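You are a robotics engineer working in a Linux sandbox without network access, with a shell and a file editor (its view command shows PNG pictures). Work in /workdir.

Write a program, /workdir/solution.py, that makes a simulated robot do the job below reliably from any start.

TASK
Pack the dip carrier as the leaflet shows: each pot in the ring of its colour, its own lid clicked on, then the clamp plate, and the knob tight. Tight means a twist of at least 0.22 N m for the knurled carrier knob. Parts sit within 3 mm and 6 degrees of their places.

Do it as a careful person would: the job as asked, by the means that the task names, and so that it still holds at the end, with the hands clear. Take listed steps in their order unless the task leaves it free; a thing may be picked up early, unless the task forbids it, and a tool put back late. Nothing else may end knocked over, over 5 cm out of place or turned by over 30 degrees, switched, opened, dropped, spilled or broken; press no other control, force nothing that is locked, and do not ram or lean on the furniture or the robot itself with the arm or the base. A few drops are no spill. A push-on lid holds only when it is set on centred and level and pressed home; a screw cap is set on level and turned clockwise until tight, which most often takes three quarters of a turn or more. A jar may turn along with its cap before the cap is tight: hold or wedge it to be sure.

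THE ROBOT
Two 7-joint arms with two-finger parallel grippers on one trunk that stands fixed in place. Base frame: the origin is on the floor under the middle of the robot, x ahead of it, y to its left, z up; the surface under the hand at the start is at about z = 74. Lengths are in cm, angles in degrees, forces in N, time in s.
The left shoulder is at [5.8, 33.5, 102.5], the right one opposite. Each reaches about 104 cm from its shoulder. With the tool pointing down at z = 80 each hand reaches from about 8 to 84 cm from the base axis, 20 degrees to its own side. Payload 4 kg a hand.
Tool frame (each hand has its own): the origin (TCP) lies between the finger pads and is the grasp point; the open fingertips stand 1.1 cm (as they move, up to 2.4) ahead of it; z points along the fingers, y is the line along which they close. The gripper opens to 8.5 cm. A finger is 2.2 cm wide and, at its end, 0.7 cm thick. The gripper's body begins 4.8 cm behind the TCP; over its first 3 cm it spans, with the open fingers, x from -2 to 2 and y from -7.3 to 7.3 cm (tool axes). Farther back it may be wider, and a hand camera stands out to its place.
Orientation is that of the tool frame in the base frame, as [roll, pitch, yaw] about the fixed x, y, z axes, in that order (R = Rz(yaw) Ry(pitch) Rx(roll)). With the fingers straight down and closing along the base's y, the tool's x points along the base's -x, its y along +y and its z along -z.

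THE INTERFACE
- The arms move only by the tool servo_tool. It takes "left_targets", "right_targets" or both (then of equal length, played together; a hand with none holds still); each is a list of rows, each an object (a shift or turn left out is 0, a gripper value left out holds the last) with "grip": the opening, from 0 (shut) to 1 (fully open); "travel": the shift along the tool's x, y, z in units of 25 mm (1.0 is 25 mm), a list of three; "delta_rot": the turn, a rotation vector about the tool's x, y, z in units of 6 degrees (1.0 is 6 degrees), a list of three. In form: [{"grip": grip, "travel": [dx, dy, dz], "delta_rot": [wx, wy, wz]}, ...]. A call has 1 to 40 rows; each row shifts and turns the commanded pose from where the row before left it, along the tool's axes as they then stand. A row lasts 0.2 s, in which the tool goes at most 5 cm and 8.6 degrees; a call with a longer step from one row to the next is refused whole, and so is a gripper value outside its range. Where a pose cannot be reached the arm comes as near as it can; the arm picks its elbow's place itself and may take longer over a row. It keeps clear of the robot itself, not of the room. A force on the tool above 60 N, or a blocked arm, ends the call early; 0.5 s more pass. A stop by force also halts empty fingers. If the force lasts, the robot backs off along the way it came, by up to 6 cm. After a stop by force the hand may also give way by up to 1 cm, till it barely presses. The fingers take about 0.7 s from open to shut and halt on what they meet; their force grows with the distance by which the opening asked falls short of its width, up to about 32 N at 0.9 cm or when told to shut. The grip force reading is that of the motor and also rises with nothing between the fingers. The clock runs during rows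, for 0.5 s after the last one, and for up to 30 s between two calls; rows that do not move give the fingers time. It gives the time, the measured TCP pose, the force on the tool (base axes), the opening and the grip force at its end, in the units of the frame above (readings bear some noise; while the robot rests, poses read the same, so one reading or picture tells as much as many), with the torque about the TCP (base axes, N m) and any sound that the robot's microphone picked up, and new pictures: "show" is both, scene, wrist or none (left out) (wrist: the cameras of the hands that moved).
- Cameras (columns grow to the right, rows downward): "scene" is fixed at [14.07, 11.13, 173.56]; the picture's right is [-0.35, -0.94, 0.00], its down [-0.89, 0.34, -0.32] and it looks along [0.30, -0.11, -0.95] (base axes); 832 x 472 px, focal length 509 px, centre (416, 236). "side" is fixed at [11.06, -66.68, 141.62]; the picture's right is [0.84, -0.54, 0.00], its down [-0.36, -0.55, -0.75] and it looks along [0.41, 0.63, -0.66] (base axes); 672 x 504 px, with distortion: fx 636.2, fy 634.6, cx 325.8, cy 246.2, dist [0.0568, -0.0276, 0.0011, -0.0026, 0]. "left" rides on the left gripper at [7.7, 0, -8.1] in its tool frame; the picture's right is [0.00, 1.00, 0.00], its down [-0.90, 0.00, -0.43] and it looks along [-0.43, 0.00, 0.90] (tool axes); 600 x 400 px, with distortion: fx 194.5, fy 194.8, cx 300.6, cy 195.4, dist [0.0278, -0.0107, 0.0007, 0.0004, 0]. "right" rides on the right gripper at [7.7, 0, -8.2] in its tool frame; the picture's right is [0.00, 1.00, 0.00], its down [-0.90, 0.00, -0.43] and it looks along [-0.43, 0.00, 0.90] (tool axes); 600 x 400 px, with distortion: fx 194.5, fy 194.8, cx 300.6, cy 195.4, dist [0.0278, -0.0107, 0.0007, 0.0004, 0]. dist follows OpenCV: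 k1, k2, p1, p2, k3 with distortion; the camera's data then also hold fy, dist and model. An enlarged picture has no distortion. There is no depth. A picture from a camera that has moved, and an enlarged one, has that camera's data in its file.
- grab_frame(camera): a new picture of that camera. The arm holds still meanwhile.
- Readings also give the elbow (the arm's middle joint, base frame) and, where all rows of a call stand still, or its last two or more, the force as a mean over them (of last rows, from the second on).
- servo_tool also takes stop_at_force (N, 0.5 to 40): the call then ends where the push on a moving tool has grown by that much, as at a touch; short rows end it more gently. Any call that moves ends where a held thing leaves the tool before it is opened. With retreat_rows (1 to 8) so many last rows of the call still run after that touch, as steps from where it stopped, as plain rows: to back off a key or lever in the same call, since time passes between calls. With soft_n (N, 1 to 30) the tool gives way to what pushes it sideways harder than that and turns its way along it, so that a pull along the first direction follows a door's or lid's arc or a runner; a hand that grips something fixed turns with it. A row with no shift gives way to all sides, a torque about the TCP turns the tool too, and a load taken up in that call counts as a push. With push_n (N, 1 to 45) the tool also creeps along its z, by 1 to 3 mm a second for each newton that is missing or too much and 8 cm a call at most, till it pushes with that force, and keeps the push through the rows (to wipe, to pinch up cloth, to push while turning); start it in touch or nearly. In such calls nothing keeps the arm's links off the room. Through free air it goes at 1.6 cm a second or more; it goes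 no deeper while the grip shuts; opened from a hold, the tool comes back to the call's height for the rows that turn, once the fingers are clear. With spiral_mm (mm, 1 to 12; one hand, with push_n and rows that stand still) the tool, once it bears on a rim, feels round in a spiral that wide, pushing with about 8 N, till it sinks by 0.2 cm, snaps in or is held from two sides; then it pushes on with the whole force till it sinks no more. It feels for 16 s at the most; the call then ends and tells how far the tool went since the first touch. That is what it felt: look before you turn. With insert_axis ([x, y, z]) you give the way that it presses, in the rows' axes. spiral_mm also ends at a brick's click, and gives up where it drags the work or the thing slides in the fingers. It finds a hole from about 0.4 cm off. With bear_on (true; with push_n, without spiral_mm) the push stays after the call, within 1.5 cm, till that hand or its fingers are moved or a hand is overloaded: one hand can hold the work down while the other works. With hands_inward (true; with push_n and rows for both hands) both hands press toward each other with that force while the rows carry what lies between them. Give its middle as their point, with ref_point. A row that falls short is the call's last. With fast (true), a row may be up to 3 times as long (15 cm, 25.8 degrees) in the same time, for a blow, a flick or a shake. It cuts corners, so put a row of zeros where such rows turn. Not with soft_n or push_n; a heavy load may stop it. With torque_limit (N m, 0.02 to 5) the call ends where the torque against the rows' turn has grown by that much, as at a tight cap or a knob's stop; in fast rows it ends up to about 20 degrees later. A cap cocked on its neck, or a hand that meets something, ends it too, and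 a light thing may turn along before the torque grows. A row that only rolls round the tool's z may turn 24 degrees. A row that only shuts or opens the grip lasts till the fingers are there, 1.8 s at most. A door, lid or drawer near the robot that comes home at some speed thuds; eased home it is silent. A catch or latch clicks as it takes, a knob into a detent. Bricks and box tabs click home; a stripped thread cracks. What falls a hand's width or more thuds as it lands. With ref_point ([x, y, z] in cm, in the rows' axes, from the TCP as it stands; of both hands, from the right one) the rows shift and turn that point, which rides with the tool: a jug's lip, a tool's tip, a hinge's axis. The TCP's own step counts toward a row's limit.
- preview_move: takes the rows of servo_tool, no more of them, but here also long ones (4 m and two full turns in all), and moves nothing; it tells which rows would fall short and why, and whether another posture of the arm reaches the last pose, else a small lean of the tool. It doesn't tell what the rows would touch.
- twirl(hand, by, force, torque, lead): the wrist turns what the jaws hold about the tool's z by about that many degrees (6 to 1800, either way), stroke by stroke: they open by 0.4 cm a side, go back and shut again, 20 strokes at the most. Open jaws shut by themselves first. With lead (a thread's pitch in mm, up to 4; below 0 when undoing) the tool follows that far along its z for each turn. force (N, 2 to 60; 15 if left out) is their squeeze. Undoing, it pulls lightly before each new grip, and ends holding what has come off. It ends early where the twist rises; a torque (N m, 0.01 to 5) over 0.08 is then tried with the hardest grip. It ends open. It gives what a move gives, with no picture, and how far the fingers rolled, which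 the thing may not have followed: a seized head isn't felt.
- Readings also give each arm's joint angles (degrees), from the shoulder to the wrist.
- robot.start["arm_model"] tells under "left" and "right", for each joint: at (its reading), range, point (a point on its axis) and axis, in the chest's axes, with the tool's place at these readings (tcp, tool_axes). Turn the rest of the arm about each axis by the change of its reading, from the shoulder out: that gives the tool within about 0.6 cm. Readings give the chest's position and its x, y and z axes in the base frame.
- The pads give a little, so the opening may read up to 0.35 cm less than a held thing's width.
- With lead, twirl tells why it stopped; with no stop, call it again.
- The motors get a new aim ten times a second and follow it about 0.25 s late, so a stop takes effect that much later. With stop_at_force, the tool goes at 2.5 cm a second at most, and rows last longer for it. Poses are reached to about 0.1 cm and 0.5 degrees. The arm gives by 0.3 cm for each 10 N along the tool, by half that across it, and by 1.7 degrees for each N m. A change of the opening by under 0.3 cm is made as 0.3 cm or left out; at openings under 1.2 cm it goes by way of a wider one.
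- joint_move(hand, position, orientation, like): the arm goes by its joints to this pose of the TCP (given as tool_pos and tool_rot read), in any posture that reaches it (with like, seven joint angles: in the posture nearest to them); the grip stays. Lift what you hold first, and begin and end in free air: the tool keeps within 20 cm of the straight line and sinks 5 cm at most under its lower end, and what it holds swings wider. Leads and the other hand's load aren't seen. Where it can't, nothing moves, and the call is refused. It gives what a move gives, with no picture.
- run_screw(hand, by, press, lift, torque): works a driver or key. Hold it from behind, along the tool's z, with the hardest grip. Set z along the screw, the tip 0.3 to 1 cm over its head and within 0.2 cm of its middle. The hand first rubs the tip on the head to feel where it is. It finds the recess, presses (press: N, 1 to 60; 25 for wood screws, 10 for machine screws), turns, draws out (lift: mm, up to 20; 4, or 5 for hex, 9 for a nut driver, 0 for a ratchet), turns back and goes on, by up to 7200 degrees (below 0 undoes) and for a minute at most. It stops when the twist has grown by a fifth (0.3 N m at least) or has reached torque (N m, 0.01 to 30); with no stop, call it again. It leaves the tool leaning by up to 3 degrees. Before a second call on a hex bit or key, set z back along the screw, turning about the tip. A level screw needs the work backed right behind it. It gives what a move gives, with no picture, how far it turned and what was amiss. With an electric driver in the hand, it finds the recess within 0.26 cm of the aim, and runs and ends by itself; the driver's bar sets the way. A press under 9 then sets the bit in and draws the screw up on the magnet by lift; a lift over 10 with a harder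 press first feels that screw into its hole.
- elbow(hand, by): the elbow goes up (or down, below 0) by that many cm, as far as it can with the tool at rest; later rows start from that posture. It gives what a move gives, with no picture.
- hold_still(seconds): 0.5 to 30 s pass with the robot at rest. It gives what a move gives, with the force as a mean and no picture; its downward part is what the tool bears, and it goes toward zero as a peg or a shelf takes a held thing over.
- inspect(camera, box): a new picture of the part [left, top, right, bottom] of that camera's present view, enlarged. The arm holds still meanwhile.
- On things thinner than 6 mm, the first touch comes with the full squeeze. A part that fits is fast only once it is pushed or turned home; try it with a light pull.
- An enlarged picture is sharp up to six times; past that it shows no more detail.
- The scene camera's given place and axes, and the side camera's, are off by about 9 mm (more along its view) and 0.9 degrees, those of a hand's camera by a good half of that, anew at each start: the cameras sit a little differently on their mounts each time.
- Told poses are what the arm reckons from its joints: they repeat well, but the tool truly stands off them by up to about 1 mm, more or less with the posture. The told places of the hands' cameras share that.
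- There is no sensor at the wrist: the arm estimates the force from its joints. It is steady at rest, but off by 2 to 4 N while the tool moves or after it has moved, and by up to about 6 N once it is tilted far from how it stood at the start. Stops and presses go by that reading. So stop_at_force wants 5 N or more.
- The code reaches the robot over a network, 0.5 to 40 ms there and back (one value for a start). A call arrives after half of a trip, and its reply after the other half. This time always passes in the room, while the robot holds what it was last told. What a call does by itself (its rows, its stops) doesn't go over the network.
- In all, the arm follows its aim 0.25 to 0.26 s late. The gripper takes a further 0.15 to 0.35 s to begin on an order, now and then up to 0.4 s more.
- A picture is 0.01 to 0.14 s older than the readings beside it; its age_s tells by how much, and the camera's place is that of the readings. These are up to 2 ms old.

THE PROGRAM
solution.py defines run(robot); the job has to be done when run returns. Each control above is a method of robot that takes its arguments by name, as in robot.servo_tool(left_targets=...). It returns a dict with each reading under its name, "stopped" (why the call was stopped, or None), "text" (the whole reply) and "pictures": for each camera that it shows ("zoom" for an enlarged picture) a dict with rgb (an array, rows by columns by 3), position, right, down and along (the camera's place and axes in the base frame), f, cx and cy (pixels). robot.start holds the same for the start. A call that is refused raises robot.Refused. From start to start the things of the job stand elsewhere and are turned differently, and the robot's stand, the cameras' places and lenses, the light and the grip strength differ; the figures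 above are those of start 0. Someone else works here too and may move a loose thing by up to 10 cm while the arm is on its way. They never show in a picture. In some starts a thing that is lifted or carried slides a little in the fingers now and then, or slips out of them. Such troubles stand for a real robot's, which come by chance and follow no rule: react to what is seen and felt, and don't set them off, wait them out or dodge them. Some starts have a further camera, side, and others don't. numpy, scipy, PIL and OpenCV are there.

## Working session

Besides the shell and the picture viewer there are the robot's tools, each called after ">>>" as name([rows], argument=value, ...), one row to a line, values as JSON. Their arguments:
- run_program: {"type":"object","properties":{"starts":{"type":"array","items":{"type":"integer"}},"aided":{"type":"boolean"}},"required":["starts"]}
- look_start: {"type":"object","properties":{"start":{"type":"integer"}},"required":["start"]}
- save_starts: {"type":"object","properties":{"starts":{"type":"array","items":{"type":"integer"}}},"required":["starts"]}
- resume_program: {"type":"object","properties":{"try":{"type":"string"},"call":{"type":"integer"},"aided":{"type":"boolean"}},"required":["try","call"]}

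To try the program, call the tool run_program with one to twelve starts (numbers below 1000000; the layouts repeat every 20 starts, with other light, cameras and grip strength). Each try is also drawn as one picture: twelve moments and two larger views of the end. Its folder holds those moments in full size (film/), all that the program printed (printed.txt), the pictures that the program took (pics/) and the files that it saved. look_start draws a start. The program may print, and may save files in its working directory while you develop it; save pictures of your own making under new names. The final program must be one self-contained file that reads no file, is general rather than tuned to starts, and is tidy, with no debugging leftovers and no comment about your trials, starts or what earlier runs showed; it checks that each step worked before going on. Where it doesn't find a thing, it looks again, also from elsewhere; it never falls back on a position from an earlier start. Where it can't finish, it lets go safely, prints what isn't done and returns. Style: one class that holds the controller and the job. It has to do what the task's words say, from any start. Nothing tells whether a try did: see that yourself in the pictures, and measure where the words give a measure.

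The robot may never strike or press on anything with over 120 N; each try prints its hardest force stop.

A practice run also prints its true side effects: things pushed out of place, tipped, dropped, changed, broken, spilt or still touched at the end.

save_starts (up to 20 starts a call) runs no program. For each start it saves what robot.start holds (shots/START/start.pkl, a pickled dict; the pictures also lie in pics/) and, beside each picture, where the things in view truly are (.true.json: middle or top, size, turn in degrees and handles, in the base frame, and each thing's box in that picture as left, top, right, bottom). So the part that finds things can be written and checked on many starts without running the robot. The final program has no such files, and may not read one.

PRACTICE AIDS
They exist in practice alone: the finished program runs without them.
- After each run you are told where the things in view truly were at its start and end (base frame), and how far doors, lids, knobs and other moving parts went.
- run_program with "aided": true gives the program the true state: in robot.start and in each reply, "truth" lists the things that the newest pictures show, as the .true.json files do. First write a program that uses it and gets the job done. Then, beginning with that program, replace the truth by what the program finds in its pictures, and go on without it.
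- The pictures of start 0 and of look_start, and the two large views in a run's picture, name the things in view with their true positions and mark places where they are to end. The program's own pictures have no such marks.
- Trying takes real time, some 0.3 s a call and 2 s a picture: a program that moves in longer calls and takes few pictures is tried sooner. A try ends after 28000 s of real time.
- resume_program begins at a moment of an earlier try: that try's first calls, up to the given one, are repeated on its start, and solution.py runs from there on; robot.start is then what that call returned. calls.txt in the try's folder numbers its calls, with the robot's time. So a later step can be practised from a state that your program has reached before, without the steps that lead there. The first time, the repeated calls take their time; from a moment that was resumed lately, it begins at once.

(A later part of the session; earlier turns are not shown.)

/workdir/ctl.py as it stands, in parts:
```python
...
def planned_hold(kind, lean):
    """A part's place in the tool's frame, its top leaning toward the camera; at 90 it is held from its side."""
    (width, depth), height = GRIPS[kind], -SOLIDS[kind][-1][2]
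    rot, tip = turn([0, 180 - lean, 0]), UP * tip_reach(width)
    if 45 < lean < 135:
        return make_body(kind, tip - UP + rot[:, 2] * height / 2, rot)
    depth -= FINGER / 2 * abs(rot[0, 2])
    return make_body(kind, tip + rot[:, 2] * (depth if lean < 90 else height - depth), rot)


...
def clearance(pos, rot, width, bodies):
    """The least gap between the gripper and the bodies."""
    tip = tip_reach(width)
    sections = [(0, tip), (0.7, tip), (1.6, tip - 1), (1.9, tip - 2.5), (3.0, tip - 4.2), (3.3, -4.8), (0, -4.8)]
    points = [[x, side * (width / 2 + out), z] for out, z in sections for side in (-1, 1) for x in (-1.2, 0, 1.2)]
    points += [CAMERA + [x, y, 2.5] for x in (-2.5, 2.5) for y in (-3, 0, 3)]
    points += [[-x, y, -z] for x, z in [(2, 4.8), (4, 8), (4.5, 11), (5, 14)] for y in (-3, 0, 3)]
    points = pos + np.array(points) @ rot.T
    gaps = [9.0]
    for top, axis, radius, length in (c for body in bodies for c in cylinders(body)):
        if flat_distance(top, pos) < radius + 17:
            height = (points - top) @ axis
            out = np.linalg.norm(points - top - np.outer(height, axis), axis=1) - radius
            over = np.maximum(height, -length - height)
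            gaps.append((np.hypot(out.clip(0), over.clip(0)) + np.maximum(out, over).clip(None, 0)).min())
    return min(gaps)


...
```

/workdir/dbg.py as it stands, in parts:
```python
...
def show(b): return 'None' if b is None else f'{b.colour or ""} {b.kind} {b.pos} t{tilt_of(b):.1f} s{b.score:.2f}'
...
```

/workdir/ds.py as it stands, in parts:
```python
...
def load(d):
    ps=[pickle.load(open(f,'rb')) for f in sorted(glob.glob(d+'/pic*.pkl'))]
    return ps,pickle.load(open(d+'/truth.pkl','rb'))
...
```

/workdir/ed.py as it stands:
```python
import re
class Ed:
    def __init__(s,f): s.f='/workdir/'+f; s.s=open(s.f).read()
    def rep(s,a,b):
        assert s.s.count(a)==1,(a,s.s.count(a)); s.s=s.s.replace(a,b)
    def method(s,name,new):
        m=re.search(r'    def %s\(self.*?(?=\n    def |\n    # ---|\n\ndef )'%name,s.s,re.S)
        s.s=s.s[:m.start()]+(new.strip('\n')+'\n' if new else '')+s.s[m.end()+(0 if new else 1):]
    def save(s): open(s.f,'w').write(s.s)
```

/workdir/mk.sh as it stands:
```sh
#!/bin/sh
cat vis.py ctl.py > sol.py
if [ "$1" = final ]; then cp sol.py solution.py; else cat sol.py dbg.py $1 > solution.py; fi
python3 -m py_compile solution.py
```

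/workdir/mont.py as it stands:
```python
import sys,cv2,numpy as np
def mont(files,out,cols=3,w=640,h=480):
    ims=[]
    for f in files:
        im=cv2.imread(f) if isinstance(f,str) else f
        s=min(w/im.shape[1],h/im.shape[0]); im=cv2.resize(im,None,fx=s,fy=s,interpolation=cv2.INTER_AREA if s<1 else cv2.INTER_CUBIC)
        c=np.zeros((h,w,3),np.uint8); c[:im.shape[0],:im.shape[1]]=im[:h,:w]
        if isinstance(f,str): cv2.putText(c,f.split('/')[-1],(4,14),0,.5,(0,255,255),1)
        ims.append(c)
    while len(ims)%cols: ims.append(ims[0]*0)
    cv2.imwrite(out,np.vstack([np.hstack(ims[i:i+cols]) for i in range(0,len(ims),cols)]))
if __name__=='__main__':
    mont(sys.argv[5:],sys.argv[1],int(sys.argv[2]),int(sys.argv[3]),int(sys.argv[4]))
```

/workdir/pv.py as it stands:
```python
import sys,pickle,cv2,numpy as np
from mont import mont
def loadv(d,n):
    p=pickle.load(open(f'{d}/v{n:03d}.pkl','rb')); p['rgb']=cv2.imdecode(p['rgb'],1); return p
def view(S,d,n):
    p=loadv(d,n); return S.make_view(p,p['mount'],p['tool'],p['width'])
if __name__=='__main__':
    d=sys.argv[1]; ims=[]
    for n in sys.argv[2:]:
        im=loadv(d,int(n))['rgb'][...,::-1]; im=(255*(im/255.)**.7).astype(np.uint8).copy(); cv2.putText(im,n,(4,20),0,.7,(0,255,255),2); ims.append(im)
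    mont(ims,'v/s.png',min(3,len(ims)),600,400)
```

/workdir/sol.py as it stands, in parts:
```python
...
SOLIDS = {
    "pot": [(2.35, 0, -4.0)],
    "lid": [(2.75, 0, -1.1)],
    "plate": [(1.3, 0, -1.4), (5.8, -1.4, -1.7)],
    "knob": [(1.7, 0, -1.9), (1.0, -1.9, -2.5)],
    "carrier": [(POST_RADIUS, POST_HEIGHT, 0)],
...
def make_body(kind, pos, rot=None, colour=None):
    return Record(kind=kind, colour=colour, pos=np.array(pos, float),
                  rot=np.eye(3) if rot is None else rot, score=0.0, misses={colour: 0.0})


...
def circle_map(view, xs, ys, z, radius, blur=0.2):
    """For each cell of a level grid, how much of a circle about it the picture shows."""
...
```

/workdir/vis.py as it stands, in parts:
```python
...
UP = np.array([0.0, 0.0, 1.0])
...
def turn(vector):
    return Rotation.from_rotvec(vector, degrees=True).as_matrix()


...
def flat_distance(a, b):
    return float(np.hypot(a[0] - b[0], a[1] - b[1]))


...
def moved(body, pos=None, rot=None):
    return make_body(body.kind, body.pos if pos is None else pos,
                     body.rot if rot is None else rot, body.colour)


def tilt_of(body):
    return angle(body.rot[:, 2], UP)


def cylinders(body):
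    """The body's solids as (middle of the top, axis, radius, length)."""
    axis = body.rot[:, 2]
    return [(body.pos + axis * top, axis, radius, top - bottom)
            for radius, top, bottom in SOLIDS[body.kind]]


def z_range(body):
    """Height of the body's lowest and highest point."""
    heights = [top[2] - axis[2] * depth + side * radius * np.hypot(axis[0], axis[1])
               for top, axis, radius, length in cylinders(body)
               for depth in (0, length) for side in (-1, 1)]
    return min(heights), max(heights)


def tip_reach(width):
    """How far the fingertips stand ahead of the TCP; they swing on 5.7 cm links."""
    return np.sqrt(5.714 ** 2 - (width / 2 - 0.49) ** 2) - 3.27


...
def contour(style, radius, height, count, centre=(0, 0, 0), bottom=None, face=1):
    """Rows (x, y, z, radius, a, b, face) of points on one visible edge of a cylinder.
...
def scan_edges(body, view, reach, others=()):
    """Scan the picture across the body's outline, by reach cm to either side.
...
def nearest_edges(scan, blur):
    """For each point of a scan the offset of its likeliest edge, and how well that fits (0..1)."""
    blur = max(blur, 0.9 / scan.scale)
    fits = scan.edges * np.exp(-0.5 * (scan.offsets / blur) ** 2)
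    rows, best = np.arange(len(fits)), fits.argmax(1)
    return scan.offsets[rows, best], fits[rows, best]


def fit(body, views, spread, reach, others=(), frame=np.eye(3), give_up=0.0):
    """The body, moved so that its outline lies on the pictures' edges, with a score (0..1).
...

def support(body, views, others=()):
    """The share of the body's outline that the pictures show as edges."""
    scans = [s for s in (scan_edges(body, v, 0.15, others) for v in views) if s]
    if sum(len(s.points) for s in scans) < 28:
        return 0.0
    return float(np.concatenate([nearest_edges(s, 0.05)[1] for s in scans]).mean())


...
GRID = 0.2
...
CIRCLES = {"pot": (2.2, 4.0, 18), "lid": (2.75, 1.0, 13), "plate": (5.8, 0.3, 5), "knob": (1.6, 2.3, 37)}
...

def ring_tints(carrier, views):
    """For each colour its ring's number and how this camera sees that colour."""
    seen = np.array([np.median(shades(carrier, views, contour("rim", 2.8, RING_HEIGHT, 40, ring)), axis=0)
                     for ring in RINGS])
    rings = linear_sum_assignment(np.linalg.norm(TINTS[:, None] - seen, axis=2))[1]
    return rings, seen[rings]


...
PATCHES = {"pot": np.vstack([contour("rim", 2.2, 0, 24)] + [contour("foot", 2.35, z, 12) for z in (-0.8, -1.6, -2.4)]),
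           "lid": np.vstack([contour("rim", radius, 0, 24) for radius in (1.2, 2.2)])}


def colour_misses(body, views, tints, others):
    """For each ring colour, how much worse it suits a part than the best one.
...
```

View /workdir/runs/020_start5/film.png

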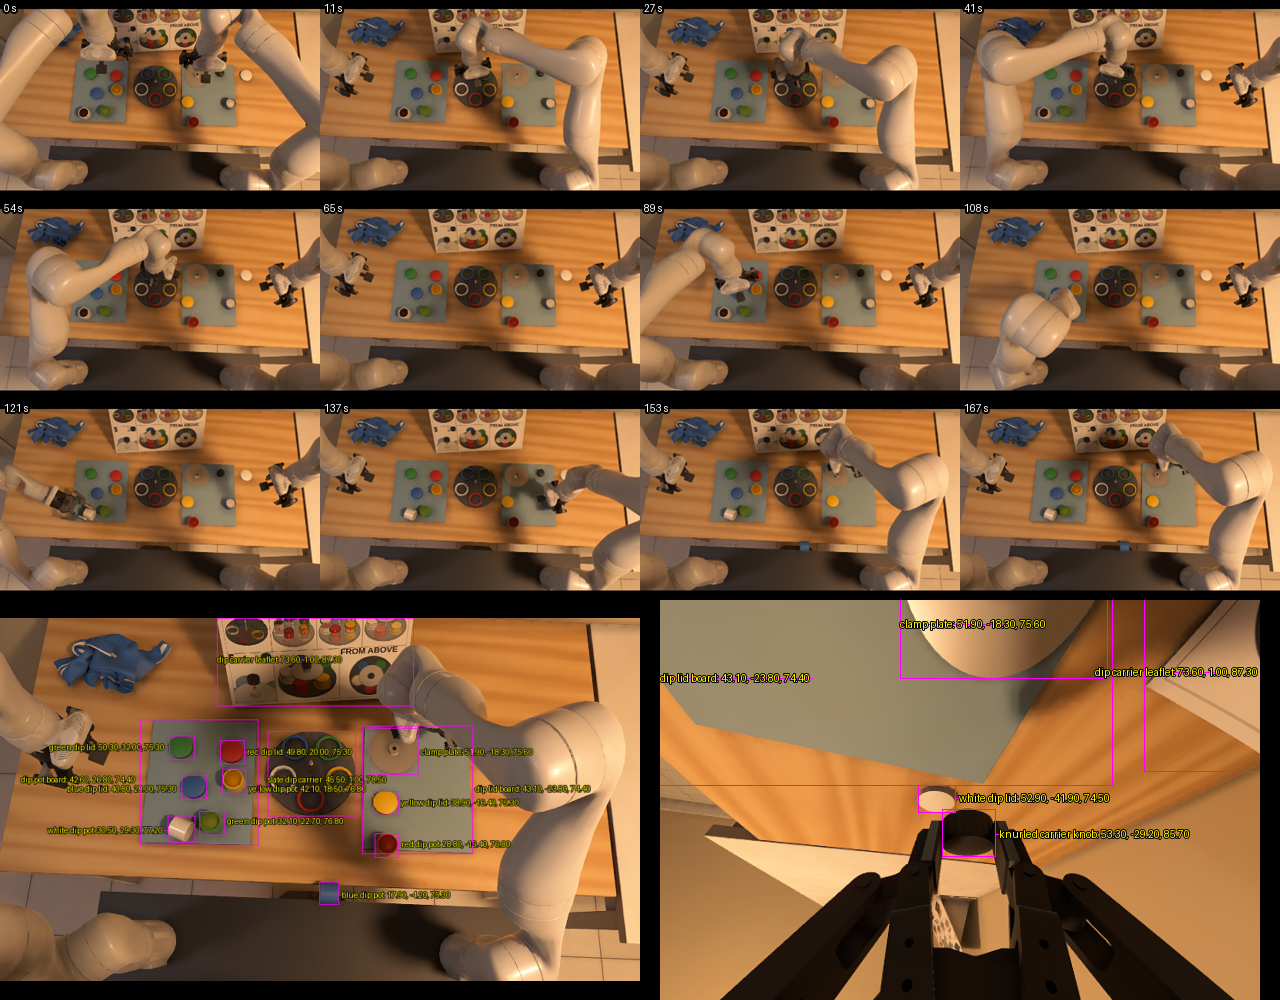

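>>> run_program(starts=[0,10,12])

```text
start 0: the program ran to its end; ended at 416 s after 238 calls; force stops 0; side effects: none; picture: runs/021_start0/film.png
truly, at the start (base frame, cm): slate dip carrier middle [43.4, 0.9, 78.5], turned 1.0 degrees; red dip pot middle [33.2, -17.3, 76.8], turned 67.0 degrees; yellow dip pot middle [45.4, 21.1, 76.8], turned 92.0 degrees; green dip pot middle [38.3, 18.6, 76.8], turned 64.0 degrees; blue dip pot middle [44.6, -33.4, 76.8], turned -136.0 degrees; white dip pot middle [36.1, 29.8, 76.8], turned 92.0 degrees; clamp plate middle [56.6, -18.5, 75.6], turned 90.0 degrees; red dip lid middle [54.4, 21.5, 75.3], turned 92.0 degrees; yellow dip lid middle [42.5, -18.6, 75.3], turned -17.0 degrees; green dip lid middle [54.1, 30.5, 75.3], turned 92.0 degrees; blue dip lid middle [45.1, 30.1, 75.3], turned 92.0 degrees; white dip lid middle [54.0, -33.8, 75.3], turned 31.0 degrees; knurled carrier knob middle [33.6, -31.5, 76.0], turned 54.0 degrees; dip pot board middle [47.2, 28.2, 74.4], turned -88.0 degrees; dip lid board middle [47.8, -24.0, 74.4], turned -90.0 degrees; dip carrier leaflet middle [77.8, -6.9, 87.3], turned -85.0 degrees
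truly, at the end (base frame, cm): slate dip carrier middle [51.0, 1.6, 78.5], turned -2.0 degrees; red dip pot middle [55.3, -31.9, 76.8], turned 37.0 degrees; yellow dip pot middle [52.9, 13.9, 76.4], turned 130.0 degrees; green dip pot middle [38.3, 18.6, 76.8], turned 64.0 degrees; blue dip pot middle [52.8, -41.4, 76.4], turned 170.0 degrees; white dip pot middle [35.5, 26.8, 77.2], turned 156.0 degrees; clamp plate middle [56.6, -18.5, 75.6], turned 90.0 degrees; red dip lid middle [55.2, 25.6, 75.3], turned -66.0 degrees; yellow dip lid middle [55.9, -26.3, 75.5], turned -145.0 degrees; green dip lid middle [36.4, 21.1, 77.4], turned 58.0 degrees; blue dip lid middle [45.1, 30.1, 75.3], turned 92.0 degrees; white dip lid middle [46.2, -25.4, 75.3], turned 6.0 degrees; knurled carrier knob middle [44.9, -32.1, 76.5], turned 14.0 degrees; dip pot board middle [47.2, 28.2, 74.4], turned -88.0 degrees; dip lid board middle [47.8, -24.0, 74.4], turned -90.0 degrees
white pot side [35.91 28.78 77.04] 90
blue pot drop [ 52.4  -36.05  85.36] 0
knob side [ 44.63 -33.48  76.53] 90
red lid flip [54.66 20.31 85.7 ] 108
white lid drop [ 43.21 -21.32  82.4 ] 0
yellow pot flip [54.6  20.25 85.52] 108
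green lid drop [36.6  20.88 82.38] 0
('lid', 'yellow') it slipped out of the fingers
red pot drop [ 56.09 -31.62  85.39] 0
twists pops 0 0 calls 238 pics 54 sim 416.4 real 464

start 10: the program ran to its end; ended at 443 s after 253 calls; force stops 0; side effects: none; picture: runs/021_start10/film.png
truly, at the start (base frame, cm): slate dip carrier middle [52.8, 1.0, 78.5], turned -90.0 degrees; red dip pot middle [39.0, -17.5, 76.8], turned -8.0 degrees; yellow dip pot middle [48.1, 17.0, 76.8], turned 87.0 degrees; green dip pot middle [41.8, 19.0, 76.8], turned 90.0 degrees; blue dip pot middle [35.4, -25.3, 76.0], turned -3.0 degrees; white dip pot middle [41.3, 30.6, 76.8], turned -108.0 degrees; clamp plate middle [61.6, -18.5, 75.6], turned 90.0 degrees; red dip lid middle [61.3, 16.3, 75.3], turned 178.0 degrees; yellow dip lid middle [50.0, -17.0, 75.3], turned 90.0 degrees; green dip lid middle [59.8, 28.0, 75.3], turned 90.0 degrees; blue dip lid middle [50.8, 28.0, 75.3], turned 90.0 degrees; white dip lid middle [51.5, -33.2, 75.3], turned 111.0 degrees; knurled carrier knob middle [43.3, -32.5, 76.0], turned 40.0 degrees; dip lid board middle [52.8, -24.0, 74.4], turned -90.0 degrees; dip pot board middle [52.8, 26.0, 74.4], turned -90.0 degrees; dip carrier leaflet middle [82.5, -10.3, 87.3], turned -97.0 degrees
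truly, at the end (base frame, cm): slate dip carrier middle [52.8, 1.0, 78.5], turned -90.0 degrees; red dip pot middle [40.1, -17.2, 76.8], turned -9.0 degrees; yellow dip pot middle [62.5, 9.3, 76.7], turned -136.0 degrees; green dip pot middle [41.8, 19.0, 76.8], turned 90.0 degrees; blue dip pot middle [57.3, 6.5, 78.9], turned 22.0 degrees; white dip pot middle [40.1, 27.9, 77.2], turned -21.0 degrees; clamp plate middle [61.6, -18.5, 75.6], turned 90.0 degrees; red dip lid middle [62.3, 19.3, 75.3], turned 98.0 degrees; yellow dip lid middle [50.4, -15.8, 77.5], turned -144.0 degrees; green dip lid middle [48.6, 26.0, 76.1], turned 96.0 degrees; blue dip lid middle [50.8, 28.0, 75.3], turned 90.0 degrees; white dip lid middle [45.9, -20.0, 75.3], turned 44.0 degrees; knurled carrier knob middle [34.9, -24.2, 75.7], turned 31.0 degrees; dip pot board middle [52.8, 26.0, 74.4], turned -90.0 degrees; dip lid board middle [52.8, -24.0, 74.4], turned -90.0 degrees
white pot side [40.75 29.7  77.04] 90
blue pot drop [57.22  6.55 85.26] 0
knob side [ 35.59 -25.29  75.78] 90
red lid flip [60.77 15.66 85.32] 108
white lid drop [ 41.76 -17.89  82.31] 0
yellow pot flip [60.65 15.57 85.38] 108
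green lid drop [48.7  26.25 82.32] 0
yellow lid side [ 50.8  -16.24  77.67] 90
('pot', 'red') it slipped out of the fingers
twists pops 0 0 calls 253 pics 57 sim 443.1 real 502

start 12: the program ran to its end; ended at 381 s after 218 calls; force stops 0; side effects: none; picture: runs/021_start12/film.png
truly, at the start (base frame, cm): slate dip carrier middle [41.4, -3.9, 78.5], turned -88.0 degrees; red dip pot middle [29.6, -21.6, 76.8], turned 0.0 degrees; yellow dip pot middle [40.8, 14.0, 76.8], turned 90.0 degrees; green dip pot middle [32.2, 13.0, 76.8], turned -53.0 degrees; blue dip pot middle [38.9, -29.6, 76.8], turned -42.0 degrees; white dip pot middle [35.0, 25.8, 76.8], turned 8.0 degrees; clamp plate middle [51.6, -23.5, 75.6], turned 90.0 degrees; red dip lid middle [49.8, 14.0, 75.3], turned 90.0 degrees; yellow dip lid middle [41.0, -19.6, 75.3], turned 73.0 degrees; green dip lid middle [49.8, 23.0, 75.3], turned 90.0 degrees; blue dip lid middle [42.2, 22.0, 75.3], turned 7.0 degrees; white dip lid middle [49.1, -34.4, 75.3], turned 73.0 degrees; knurled carrier knob middle [28.1, -38.6, 76.0], turned -8.0 degrees; dip lid board middle [42.8, -29.0, 74.4], turned -90.0 degrees; dip carrier leaflet middle [70.9, -6.1, 87.3], turned -86.0 degrees; dip pot board middle [42.8, 21.0, 74.4], turned -90.0 degrees
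truly, at the end (base frame, cm): slate dip carrier middle [41.4, -3.9, 78.5], turned -88.0 degrees; red dip pot middle [43.6, -22.1, 77.9], turned 23.0 degrees; yellow dip pot middle [40.6, 12.4, 77.2], turned 146.0 degrees; green dip pot middle [32.2, 13.0, 76.8], turned -53.0 degrees; blue dip pot middle [38.4, -19.9, 77.3], turned -34.0 degrees; white dip pot middle [36.4, 23.4, 77.2], turned 15.0 degrees; clamp plate middle [51.6, -23.5, 75.6], turned 90.0 degrees; red dip lid middle [50.3, 15.5, 75.3], turned -100.0 degrees; yellow dip lid middle [43.4, -20.1, 75.3], turned 73.0 degrees; green dip lid middle [33.4, 5.8, 75.3], turned -31.0 degrees; blue dip lid middle [42.2, 22.0, 75.3], turned 7.0 degrees; white dip lid middle [48.4, -4.1, 77.4], turned 104.0 degrees; knurled carrier knob middle [38.5, -28.4, 76.5], turned 21.0 degrees; dip lid board middle [42.8, -29.0, 74.4], turned -90.0 degrees; dip pot board middle [42.8, 21.0, 74.4], turned -90.0 degrees; tea towel middle [71.7, 46.9, 76.2], its own corners [[73.0, 60.5, 74.1], [65.9, 46.3, 74.1], [79.4, 35.5, 74.1], [73.9, 43.9, 79.4]], 19% lying open
white pot side [35.9  25.25 77.02] 90
blue pot drop [ 38.21 -19.3   85.43] 0
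knob side [ 38.97 -29.51  76.6 ] 90
red lid flip [49.91 12.98 85.53] 108
white lid drop [48.32 -4.03 82.45] 0
yellow pot flip [40.06 13.01 85.51] 108
green lid drop [33.04 10.34 82.42] 0
('lid', 'yellow') the fingers didn't get down to it
red pot drop [ 43.58 -22.    85.32] 0
twists pops 0 0 calls 218 pics 48 sim 380.5 real 424
```

```bash
cd /workdir; python3 - <<'EOF'
import pv, numpy as np, cv2
from mont import mont
ims=[]
for d,ns in [('021_start0',(47,49,51,54)),('021_start10',(50,52,54,57)),('021_start12',(41,44,45,48))]:
    for n in ns:
        im=pv.loadv('runs/'+d,n)['rgb'][...,::-1]; im=(255*(im/255.)**.7).astype(np.uint8).copy(); cv2.putText(im,d[4:]+' %d'%n,(4,20),0,.7,(0,255,255),2); ims.append(im)
mont(ims,'v/s.png',4,500,333)
EOF
grep -n -B8 -A1 "slipped out" runs/021_start0/log.txt runs/021_start10/log.txt | grep -E "#|PLAN" | sed -e 's/ J \[[^]]*\]//' | cut -c1-200
```

```text
runs/021_start10/log.txt-299-    #217 servo r n3   t 381.5 [39.08, -17.5, 81.39] [-179.9, 0.3, 127.9] F [-1.1, 0.7, 1.1] Mz -0.02 w 5.82 [-0.01 -0.1  -0.04]  
runs/021_start10/log.txt-300-    #218 servo r n11 {'stop_at_force': 7}  t 384.3 [39.06, -17.46, 78.63] [-179.9, 0.3, 127.9] F [-2.2, 0.3, 1.6] Mz -0.05 w 5.82 [-0.03 -0.06 -0.  ]  
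runs/021_start10/log.txt-301-    #219 servo r n1  g0.00 t 385.9 [39.09, -17.45, 78.61] [179.9, 0.0, 127.9] F [-0.7, 0.4, 2.9] Mz -0.13 w 4.67 [ 0.   -0.05 -0.02]  
runs/021_start10/log.txt-303-    #220 servo r n9   t 387.4 [39.06, -17.44, 83.29] [179.7, 0.0, 128.0] F [-0.3, 2.4, 1.5] Mz -0.12 w 3.58 [-0.03  0.01 -1.78] stopped in row 6 (right hand): the held thi
```

View /workdir/v/s.png

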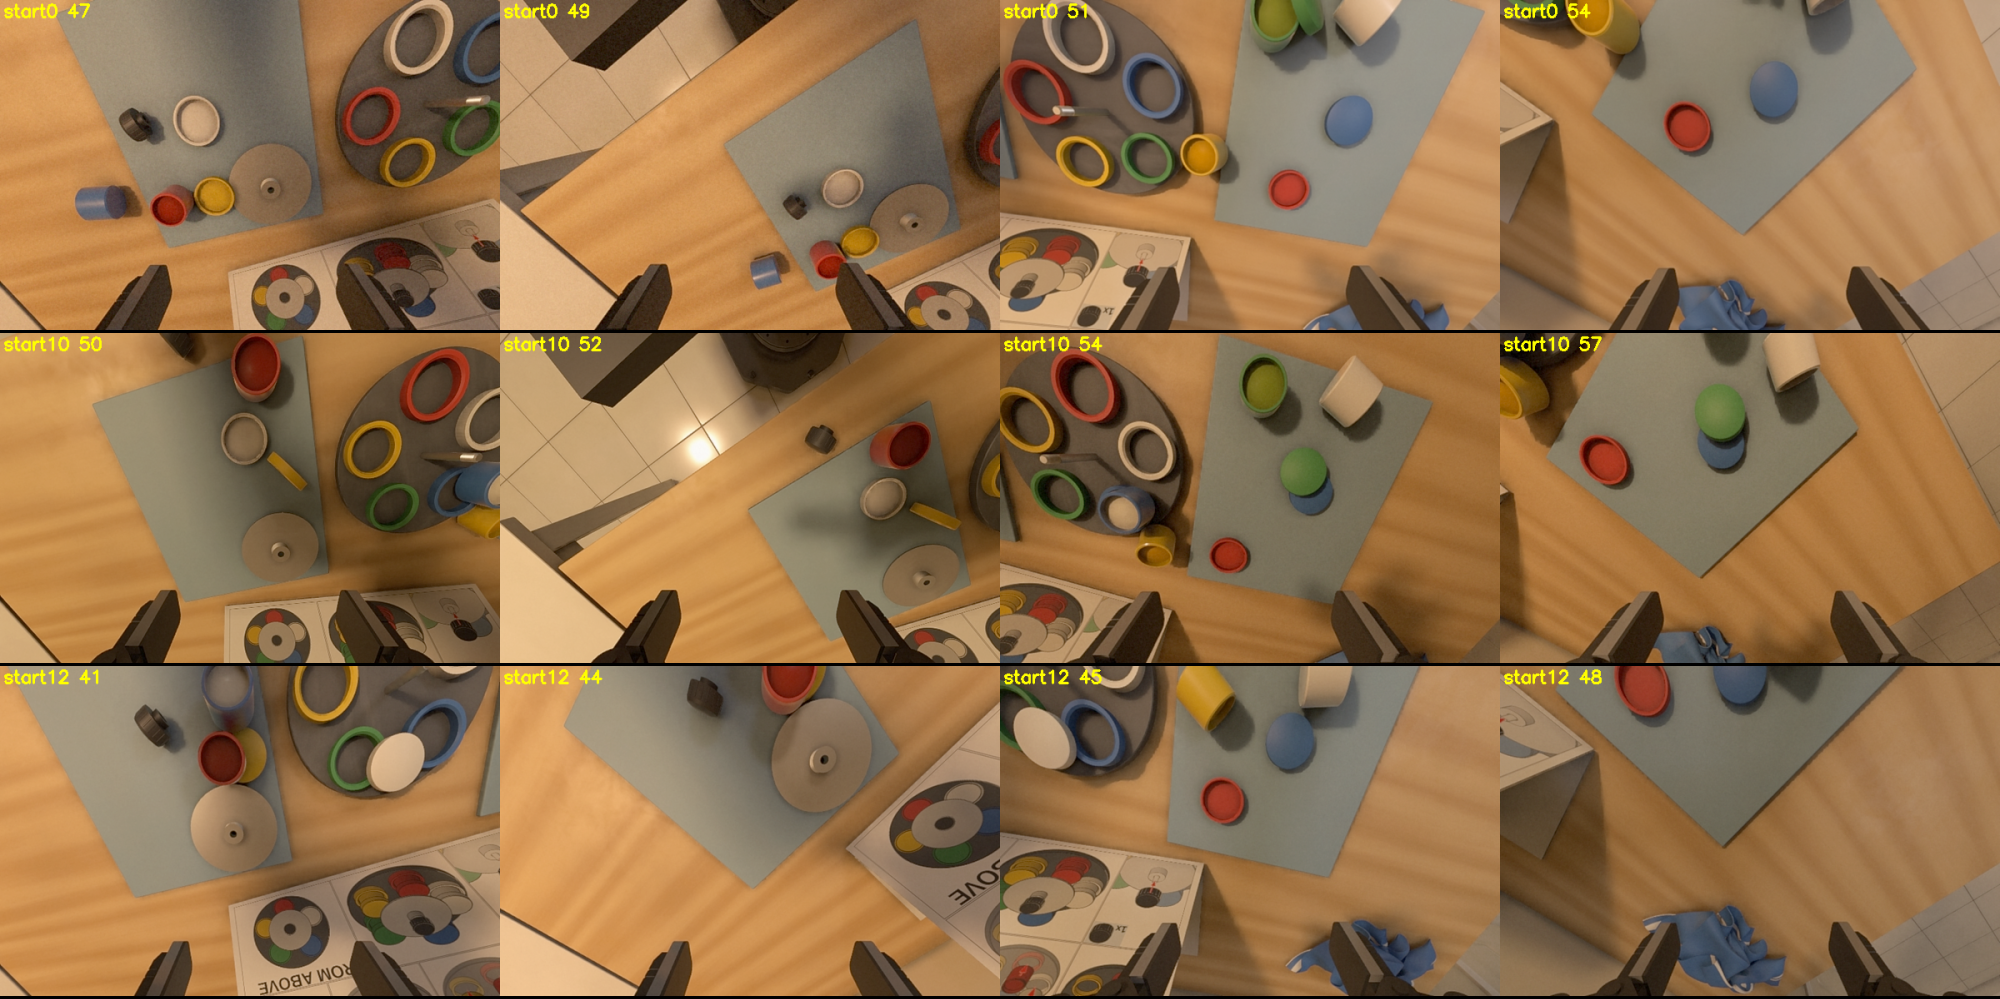

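```bash
cd /workdir; cat > t11.py <<'EOF'
import sol as S, pv, pickle, numpy as np, time, sys
np.set_printoptions(precision=1, suppress=True, linewidth=200)
# run: last picture, {name: (middle, note)}
T = {
'021_start0': (54, {'red pot':([55.3,-31.9,76.8],'up'),'yellow pot':([52.9,13.9,76.4],'lean'),'green pot':([38.3,18.6,76.8],''),'blue pot':([52.8,-41.4,76.4],'side'),'white pot':([35.5,26.8,77.2],'side'),'plate':([56.6,-18.5,75.6],''),'red lid':([55.2,25.6,75.3],'flip'),'yellow lid':([55.9,-26.3,75.5],'flip'),'green lid':([36.4,21.1,77.4],'steep'),'blue lid':([45.1,30.1,75.3],''),'white lid':([46.2,-25.4,75.3],'flip'),'knob':([44.9,-32.1,76.5],'side')}),
'021_start10': (57, {'red pot':([40.1,-17.2,76.8],'up'),'yellow pot':([62.5,9.3,76.7],'lean'),'green pot':([41.8,19.0,76.8],''),'blue pot':([57.3,6.5,78.9],'carrier'),'white pot':([40.1,27.9,77.2],'side'),'plate':([61.6,-18.5,75.6],''),'red lid':([62.3,19.3,75.3],'flip'),'yellow lid':([50.4,-15.8,77.5],'edge'),'green lid':([48.6,26.0,76.1],'onlid'),'blue lid':([50.8,28.0,75.3],''),'white lid':([45.9,-20.0,75.3],'flip'),'knob':([34.9,-24.2,75.7],'side')}),
'021_start12': (48, {'red pot':([43.6,-22.1,77.9],'onlid'),'yellow pot':([40.6,12.4,77.2],'side'),'green pot':([32.2,13.0,76.8],''),'blue pot':([38.4,-19.9,77.3],'lean'),'white pot':([36.4,23.4,77.2],'side'),'plate':([51.6,-23.5,75.6],''),'red lid':([50.3,15.5,75.3],'flip'),'yellow lid':([43.4,-20.1,75.3],''),'green lid':([33.4,5.8,75.3],'?'),'blue lid':([42.2,22.0,75.3],''),'white lid':([48.4,-4.1,77.4],'carrier'),'knob':([38.5,-28.4,76.5],'side')}),
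}
def cases():
    for run,(n,parts) in T.items():
        st=pickle.load(open(f'runs/{run}/end.pkl','rb'))
        V={h:[pv.view(S,'runs/'+run,k) for k in r] for h,r in (('right',range(n-7,n-3)),('left',range(n-3,n+1)))}
        for nm,(mid,note) in parts.items():
            if not note: continue
            kind=nm.split()[-1]; hand='left' if mid[1]>0 else 'right'
            others=[st['carrier']]
            for o,(m,nt) in parts.items():
                k=o.split()[-1]
                if o!=nm and nt in('','up'): others.append(S.make_body(k,np.array(m)+[0,0,-S.SOLIDS[k][-1][2]/2]))
            yield run,nm,kind,np.array(mid),note,V[hand],others,st,hand
if __name__=='__main__':
  for run,nm,kind,mid,note,views,others,st,hand in cases():
    centre=mid+[4,-5,0]
    xs, ys = (c + np.arange(-16, 16, S.GRID) for c in centre[:2])
    zs=74+np.arange(1,9,1.0)
    out=[]
    for rad,blur in ((1,.3),(1,.5),(.85,.5),(.7,.6)):
        r=S.SOLIDS[kind][0][0]*rad
        votes=np.array([sum(S.circle_map(v,xs,ys,z,r,blur).clip(0) for v in views) for z in zs])
        peaks=np.argwhere((votes==S.maximum_filter(votes,(7,13,13)))&(votes>0.05))
        peaks=sorted(peaks,key=lambda p:-votes[tuple(p)])
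        P=np.array([[xs[i],ys[j],zs[k]] for k,i,j in peaks])
        d=np.linalg.norm((P-mid)*[1,1,.5],axis=1); ok=np.flatnonzero(d<1.6)
        out.append(f'{ok[0]:3d} {P[ok[0]]-mid}'.ljust(22) if len(ok) else '  -'.ljust(22))
    print(run[4:],nm.ljust(11),note.ljust(8),*out)
EOF
python3 t11.py
```

```text
start0 red pot     up         2 [ 0.4 -0.   1.2]     2 [ 0.4 -0.   1.2]     2 [ 0.4 -0.2  1.2]     0 [ 0.2 -0.2  1.2]  
start0 yellow pot  lean       3 [-0.  -0.4  1.6]     4 [-0.  -0.4  1.6]     0 [ 0.2 -0.4  1.6]     0 [-0.  -0.4  1.6]  
start0 blue pot    side       2 [-0.4 -0.2  1.6]     -                      3 [-0.4 -0.2  1.6]     5 [-0.4  0.4  2.6]  
start0 white pot   side       -                      -                      6 [-0.   0.2  1.8]    11 [0.2 0.2 1.8]     
start0 red lid     flip       0 [ 0.4  0.2 -0.3]     0 [ 0.4  0.4 -0.3]     0 [ 0.2  0.2 -0.3]     0 [-0.2  0.2  0.7]  
start0 yellow lid  flip       0 [ 0.2  0.2 -0.5]     0 [ 0.2  0.2 -0.5]     0 [ 0.2  0.2 -0.5]     0 [-0.2 -0.   0.5]  
start0 green lid   steep      8 [-0.   0.4  0.6]     9 [ 0.2  0.2 -0.4]    13 [-0.   0.2  0.6]     -                   
start0 white lid   flip       1 [ 0.2 -0.  -0.3]     1 [ 0.2 -0.  -0.3]     1 [-0.  -0.2 -0.3]     1 [-0.2 -0.2  0.7]  
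start0 knob        side       3 [-0.  -0.   0.5]     3 [ 0.2 -0.  -0.5]     3 [ 0.6  0.2 -1.5]     1 [ 0.6  0.2 -1.5]  
start10 red pot     up         1 [0.2 0.4 1.2]        1 [0.2 0.4 1.2]        1 [0.2 0.2 1.2]        1 [0.2 0.2 1.2]     
start10 yellow pot  lean       8 [ 0.8 -0.   0.3]     8 [-0.   0.4 -1.7]     8 [-0.4  0.8 -1.7]     6 [-0.4  0.8 -1.7]  
start10 blue pot    carrier    3 [ 0.8 -0.4  1.1]     3 [ 0.6 -0.2  1.1]     2 [ 0.6 -0.2  1.1]     1 [ 0.4 -0.   1.1]  
start10 white pot   side       4 [-0.   0.2  0.8]     3 [-0.  -0.   0.8]     4 [-0.  -0.   1.8]     4 [-0.  -0.   1.8]  
start10 red lid     flip       0 [ 0.2  0.2 -0.3]     0 [ 0.4  0.2 -0.3]     0 [-0.4  0.4  0.7]     0 [-0.4  0.2  0.7]  
start10 yellow lid  edge      15 [-1.   1.   0.5]    13 [-1.   1.   0.5]     -                     15 [-1.4 -0.2  0.5]  
start10 green lid   onlid      1 [-0.  -0.  -0.1]     1 [-0.  -0.  -0.1]     1 [-0.  -0.6 -1.1]     0 [-0.2 -0.8 -1.1]  
start10 white lid   flip       0 [ 0.2  0.2 -0.3]     0 [ 0.2 -0.  -0.3]     0 [-0.  -0.  -0.3]     0 [-0.  -0.2 -0.3]  
start10 knob        side       2 [ 0.4  0.4 -0.7]     2 [ 0.4  0.4 -0.7]     2 [ 0.6  0.6 -0.7]     2 [ 0.8  0.8 -0.7]  
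start12 red pot     onlid      0 [0.4 0.2 1.1]        0 [0.2 0.2 1.1]        0 [ 0.2 -0.   1.1]     0 [ 0.2 -0.   1.1]  
start12 yellow pot  side       4 [-0.  -0.   0.8]     4 [-0.  -0.   0.8]     5 [-0.  -0.2  0.8]    10 [-0.2  0.2  1.8]  
start12 blue pot    lean       3 [-0.6  0.2  1.7]     3 [-0.6  0.2  1.7]     1 [-0.4 -0.   1.7]     1 [-0.4 -0.   1.7]  
start12 white pot   side       3 [-0.2 -0.   1.8]     4 [-0.2 -0.   1.8]     5 [-0.2 -0.   1.8]     7 [-0.4 -0.   2.8]  
start12 red lid     flip       0 [ 0.4  0.2 -0.3]     0 [ 0.4  0.4 -0.3]     0 [ 0.4  0.4 -0.3]     0 [ 0.4  0.2 -0.3]  
start12 green lid   ?          9 [ 0.2 -0.  -0.3]     7 [ 0.2  0.4 -0.3]     6 [ 0.2  0.2 -0.3]     8 [ 0.2  0.2 -0.3]  
start12 white lid   carrier    3 [-0.  -0.   0.6]     4 [-0.  -0.2  0.6]    10 [-0.2 -0.2  0.6]    15 [-0.6 -0.2 -0.4]  
start12 knob        side       2 [ 0.2 -0.  -0.5]     2 [ 0.2 -0.  -0.5]     2 [ 0.4  0.2 -0.5]     2 [ 0.6  0.4 -1.5]  
```

```bash
cd /workdir; cat > p6.py <<'EOF'
from ed import Ed
v = Ed('vis.py')
v.rep('''def tip_reach(width):''', '''def gap(points, bodies):
    """The least distance of the points from the bodies, below 0 within one."""
    gaps = [9.0]
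    for top, axis, radius, length in (c for body in bodies for c in cylinders(body)):
        height = (points - top) @ axis
        out = np.linalg.norm(points - top - np.outer(height, axis), axis=1) - radius
        over = np.maximum(height, -length - height)
        gaps.append((np.hypot(out.clip(0), over.clip(0)) + np.maximum(out, over).clip(None, 0)).min())
    return min(gaps)


def tip_reach(width):''')
v.rep('''def z_range(body):''', '''def height_of(kind):
    return -SOLIDS[kind][-1][2]


def middle_of(body):
    return body.pos - body.rot[:, 2] * height_of(body.kind) / 2


def z_range(body):''')
v.rep('''def support(body, views, others=()):
    """The share of the body's outline that the pictures show as edges."""
    scans = [s for s in (scan_edges(body, v, 0.15, others) for v in views) if s]
    if sum(len(s.points) for s in scans) < 28:
        return 0.0
    return float(np.concatenate([nearest_edges(s, 0.05)[1] for s in scans]).mean())
''', '''def edge_marks(body, views, others):
    """For each point of the body's outline that is in sight, how well the picture shows an edge there."""
    scans = [s for s in (scan_edges(body, v, 0.15, others) for v in views) if s]
    return np.concatenate([[]] + [nearest_edges(s, 0.05)[1] for s in scans])


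def support(body, views, others=()):
    """The share of the body's outline that the pictures show as edges."""
    marks = edge_marks(body, views, others)
    return float(marks.mean()) if len(marks) >= 28 else 0.0
''')
v.rep('''def ring_tints(''', '''def likeliest(bodies, views, others):
    """Of several fits to one thing, that which accounts for the most edges."""
    return max(bodies, key=lambda body: (edge_marks(body, views, others) - 0.3).sum())


def either_way_up(body, views, others):
    """The body as it is or upside down, whichever the pictures show."""
    flipped = moved(body, 2 * middle_of(body) - body.pos, body.rot @ turn([180, 0, 0]))
    return likeliest([body, fit(flipped, views, (1, 1, 1, 8, 8, 0), 0.5, others, body.rot)], views, others)


def spot_fallen(views, centre, floor, kind, others):
    """Parts of a kind near the centre however they lie: on their side, upside down or on other things."""
    xs, ys = (c + np.arange(-18, 18, GRID) for c in centre[:2])
    zs = floor + np.arange(1, 9)
    votes = np.array([sum(circle_map(v, xs, ys, z, CIRCLES[kind][0], 0.45).clip(0) for v in views) for z in zs])
    peaks = np.argwhere((votes == maximum_filter(votes, (7, 13, 13))) & (votes > 0.05))
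    spots = [np.array([xs[i], ys[j], zs[k] - height_of(kind) / 4])
             for k, i, j in sorted(peaks, key=lambda p: -votes[tuple(p)])]
    turns = [turn(UP * heading) @ turn([lean, 0, 0])
             for lean, step in [(0, 360), (40, 60), (90, 30), (140, 60), (180, 360)] for heading in range(0, 360, step)]
    parts = []
    for spot in [spot for spot in spots if gap(spot[None], others) > -0.3][:18]:
        fits = [fit(make_body(kind, spot + rot[:, 2] * height_of(kind) / 2, rot), views, (1, 1, 1, 20, 20, 0),
                    0.9, others, rot, give_up=0.2) for rot in turns]
        fits = [body for body in fits if body.score > 0.42 and z_range(body)[0] > floor - 0.5
                and gap(middle_of(body)[None], others + parts) > 0]
        if fits:
            parts.append(either_way_up(likeliest(fits, views, others), views, others))
    return parts


def ring_tints(''')
v.rep('''           "lid": np.vstack([contour("rim", radius, 0, 24) for radius in (1.2, 2.2)])}
''', '''           "lid": np.vstack([contour("rim", radius, 0, 24) for radius in (1.2, 2.2)])}
PATCHES = {kind: np.vstack([rows, rows * [1, 1, -1, 1, 1, 1, -1] - np.eye(7)[2] * height_of(kind)])
           for kind, rows in PATCHES.items()}
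''')
v.save()
c = Ed('ctl.py')
c.rep('''    points = pos + np.array(points) @ rot.T
    gaps = [9.0]
    for top, axis, radius, length in (c for body in bodies for c in cylinders(body)):
        if flat_distance(top, pos) < radius + 17:
            height = (points - top) @ axis
            out = np.linalg.norm(points - top - np.outer(height, axis), axis=1) - radius
            over = np.maximum(height, -length - height)
            gaps.append((np.hypot(out.clip(0), over.clip(0)) + np.maximum(out, over).clip(None, 0)).min())
    return min(gaps)
''', '''    return gap(pos + np.array(points) @ rot.T, [body for body in bodies if flat_distance(body.pos, pos) < 20])
''')
c.rep("GRIPS[kind], -SOLIDS[kind][-1][2]", "GRIPS[kind], height_of(kind)")
c.save()
EOF
python3 p6.py; ./mk.sh; nproc; cat > t12.py <<'EOF'
from t11 import *
from multiprocessing import Pool
import cv2; cv2.setNumThreads(1)
C=list(cases())
def one(i):
    run,nm,kind,mid,note,views,others,st,hand=C[i]
    t=time.time(); parts=S.spot_fallen(views,mid+[4,-5,0],74.0,kind,others); t=time.time()-t
    s=f'{run[4:]} {nm:11} {note:8} {t:.0f}s'
    for b in parts:
        m=S.colour_misses(b,views,st['tints'][hand],others); col=min(m,key=m.get) if m else '?'
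        d=S.middle_of(b)-mid; hit=np.linalg.norm(d)<1
        mk=S.edge_marks(b,views,others)
        s+=f"\n      {'**' if hit else '  '} {col} {d if hit else S.middle_of(b)} t{S.tilt_of(b):.0f} s{b.score:.2f} n{len(mk)} e{(mk-.3).sum():.0f}"
    return s
with Pool(4) as p:
    for s in p.imap(one,range(len(C))): print(s)
EOF
OMP_NUM_THREADS=1 timeout 560 python3 t12.py
```

```text
2
start0 red pot     up       41s
      ** red [ 0.1  0.1 -0.1] t2 s0.62 n497 e159
         blue [ 52.9 -41.4  76.2] t91 s0.63 n336 e110
start0 yellow pot  lean     40s
      ** yellow [ 0.1 -0.  -0.1] t13 s0.66 n453 e164
         white [45.1  0.6 76.4] t154 s0.42 n180 e22
         yellow [56.6  0.6 77.4] t125 s0.42 n186 e22
         red [50.1 -3.5 77.7] t122 s0.43 n184 e24
start0 blue pot    side     34s
      ** blue [ 0.1  0.  -0.1] t91 s0.63 n336 e111
start0 white pot   side     42s
         yellow [53.  13.9 76.3] t13 s0.66 n453 e164
      ** white [ 0.1  0.1 -0.1] t90 s0.66 n304 e110
start0 red lid     flip     42s
      ** red [ 0.3  0.  -0.4] t169 s0.53 n512 e119
         blue [47.1  6.9 75.1] t11 s0.56 n276 e71
         green [55.7  6.7 75.2] t6 s0.54 n294 e70
start0 yellow lid  flip     39s
      ** yellow [-0.   0.1 -0. ] t176 s0.64 n512 e176
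         white [ 46.2 -25.4  75.3] t179 s0.74 n484 e211
         white [ 72.8 -20.   79.7] t50 s0.64 n225 e76
start0 green lid   steep    48s
         red [55.4 25.8 74.8] t14 s0.59 n400 e117
         blue [47.6  7.2 76.2] t8 s0.56 n268 e71
         green [55.4  7.3 76.8] t14 s0.55 n274 e67
         white [44.5  0.4 76.7] t7 s0.57 n189 e51
         yellow [56.5  1.3 79.3] t1 s0.53 n200 e47
      ** green [ 0.3 -0.2 -0.4] t43 s0.53 n200 e45
start0 white lid   flip     38s
         yellow [ 56.  -26.2  75.2] t173 s0.57 n501 e135
      ** white [0. 0. 0.] t179 s0.74 n484 e211
start0 knob        side     43s
      ** None [ 0.1 -0.4 -0.1] t89 s0.62 n384 e123
         None [ 51.8 -41.3  75.8] t102 s0.43 n318 e43
start10 red pot     up       40s
      ** red [0.  0.1 0. ] t0 s0.66 n386 e140
         yellow [50.2 -5.7 77.2] t146 s0.49 n203 e38
start10 yellow pot  lean     46s
         blue [57.3  6.6 78.8] t1 s0.67 n237 e88
      ** yellow [ 0.  0. -0.] t23 s0.66 n257 e92
start10 blue pot    carrier  48s
      ** blue [ 0.   0.1 -0.1] t1 s0.67 n237 e88
         yellow [62.5  9.3 76.7] t23 s0.66 n257 e92
start10 white pot   side     47s
      ** white [ 0.   0.1 -0.2] t89 s0.70 n399 e159
         blue [57.3  6.6 78.8] t1 s0.67 n237 e88
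         yellow [62.5  9.4 76.7] t23 s0.66 n257 e92
start10 red lid     flip     42s
      ** red [0. 0. 0.] t178 s0.56 n512 e135
         white [51.1  7.6 76.1] t12 s0.56 n262 e68
         green [48.6 26.1 76. ] t14 s0.82 n372 e192
         blue [51.2 28.9 74.3] t2 s0.69 n159 e61
         green [57.9 -2.3 76.7] t5 s0.58 n192 e53
start10 yellow lid  edge     38s
         white [ 45.9 -19.9  75.3] t179 s0.73 n438 e187
         yellow [50.6 -5.7 75.7] t13 s0.61 n238 e73
         white [58.  -3.2 75.8] t13 s0.66 n200 e71
start10 green lid   onlid    44s
         red [62.4 19.3 75.3] t178 s0.56 n512 e135
      ** green [ 0.   0.1 -0.1] t14 s0.82 n372 e192
         white [51.1  7.6 76.1] t12 s0.56 n262 e68
         blue [51.2 28.8 74.3] t1 s0.69 n159 e61
         blue [57.4  6.6 78.2] t38 s0.46 n175 e27
         red [45.7  1.2 76.2] t7 s0.55 n200 e49
start10 white lid   flip     35s
      ** white [0.  0.1 0. ] t179 s0.73 n438 e187
         yellow [50.6 -5.7 75.7] t13 s0.61 n238 e73
start10 knob        side     33s
      ** None [ 0.  0. -0.] t90 s0.58 n237 e66
         None [ 31.  -15.8  77.4] t88 s0.56 n147 e38
start12 red pot     onlid    40s
      ** red [ 0.   0.1 -0.1] t0 s0.62 n421 e133
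         blue [ 38.5 -19.8  77.2] t16 s0.68 n310 e119
         yellow [ 39.6 -10.3  76.6] t48 s0.42 n319 e39
start12 yellow pot  side     43s
      ** yellow [ 0.   0.1 -0. ] t90 s0.64 n313 e107
         white [36.5 23.6 77.1] t89 s0.69 n272 e106
         white [48.4 -4.  77.4] t135 s0.49 n138 e26
         red [33.8  1.7 82.3] t178 s0.60 n90 e27
         red [34.1 -0.6 79.1] t0 s0.48 n132 e24
start12 blue pot    lean     42s
         red [ 43.6 -22.   77.8] t0 s0.62 n421 e133
      ** blue [ 0.1  0.1 -0.1] t16 s0.68 n310 e119
start12 white pot   side     42s
      ** white [ 0.1  0.2 -0.1] t89 s0.69 n272 e106
         yellow [40.6 12.5 77.2] t90 s0.64 n313 e107
         blue [47.   0.9 77. ] t139 s0.51 n180 e37
start12 red lid     flip     43s
      ** red [ 0.1  0.1 -0. ] t179 s0.61 n448 e141
         blue [46.7  0.7 76. ] t5 s0.57 n200 e53
         white [39.1  2.9 75.6] t13 s0.65 n179 e63
         white [48.5 -4.  77.4] t1 s0.93 n200 e125
start12 green lid   ?        35s
         red [50.4 15.6 75.3] t179 s0.61 n447 e140
         blue [46.7  0.9 75.8] t13 s0.58 n200 e56
         white [39.1  2.9 75.5] t13 s0.65 n180 e62
         white [48.5 -4.  77.4] t1 s0.93 n200 e125
         red [34.3 -1.7 79.4] t179 s0.71 n128 e52
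         green [33.7  5.5 73.8] t16 s0.68 n104 e40
         yellow [ 39.7 -10.3  75.3] t13 s0.82 n63 e33
         yellow [39.  -7.9 78.5] t5 s0.91 n58 e36multiprocessing.pool.RemoteTraceback: 
"""
Traceback (most recent call last):
  File "/workdir/t12.py", line 7, in one
    t=time.time(); parts=S.spot_fallen(views,mid+[4,-5,0],74.0,kind,others); t=time.time()-t
                         ~~~~~~~~~~~~~^^^^^^^^^^^^^^^^^^^^^^^^^^^^^^^^^^^^^
  File "/workdir/sol.py", line 481, in spot_fallen
    fits = [fit(make_body(kind, spot + rot[:, 2] * height_of(kind) / 2, rot), views, (1, 1, 1, 20, 20, 0),
            ~~~^^^^^^^^^^^^^^^^^^^^^^^^^^^^^^^^^^^^^^^^^^^^^^^^^^^^^^^^^^^^^^^^^^^^^^^^^^^^^^^^^^^^^^^^^^^
  File "/workdir/sol.py", line 288, in fit
    root = np.linalg.cholesky(np.linalg.inv(motion.T @ motion / len(motion) * 5 / stage ** 2 + stiffness))
numpy.linalg.LinAlgError: Matrix is not positive definite
"""

The above exception was the direct cause of the following exception:

Traceback (most recent call last):
  File "/workdir/t12.py", line 16, in <module>
    for s in p.imap(one,range(len(C))): print(s)
             ~~~~~~^^^^^^^^^^^^^^^^^^^
numpy.linalg.LinAlgError: Matrix is not positive definite
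```

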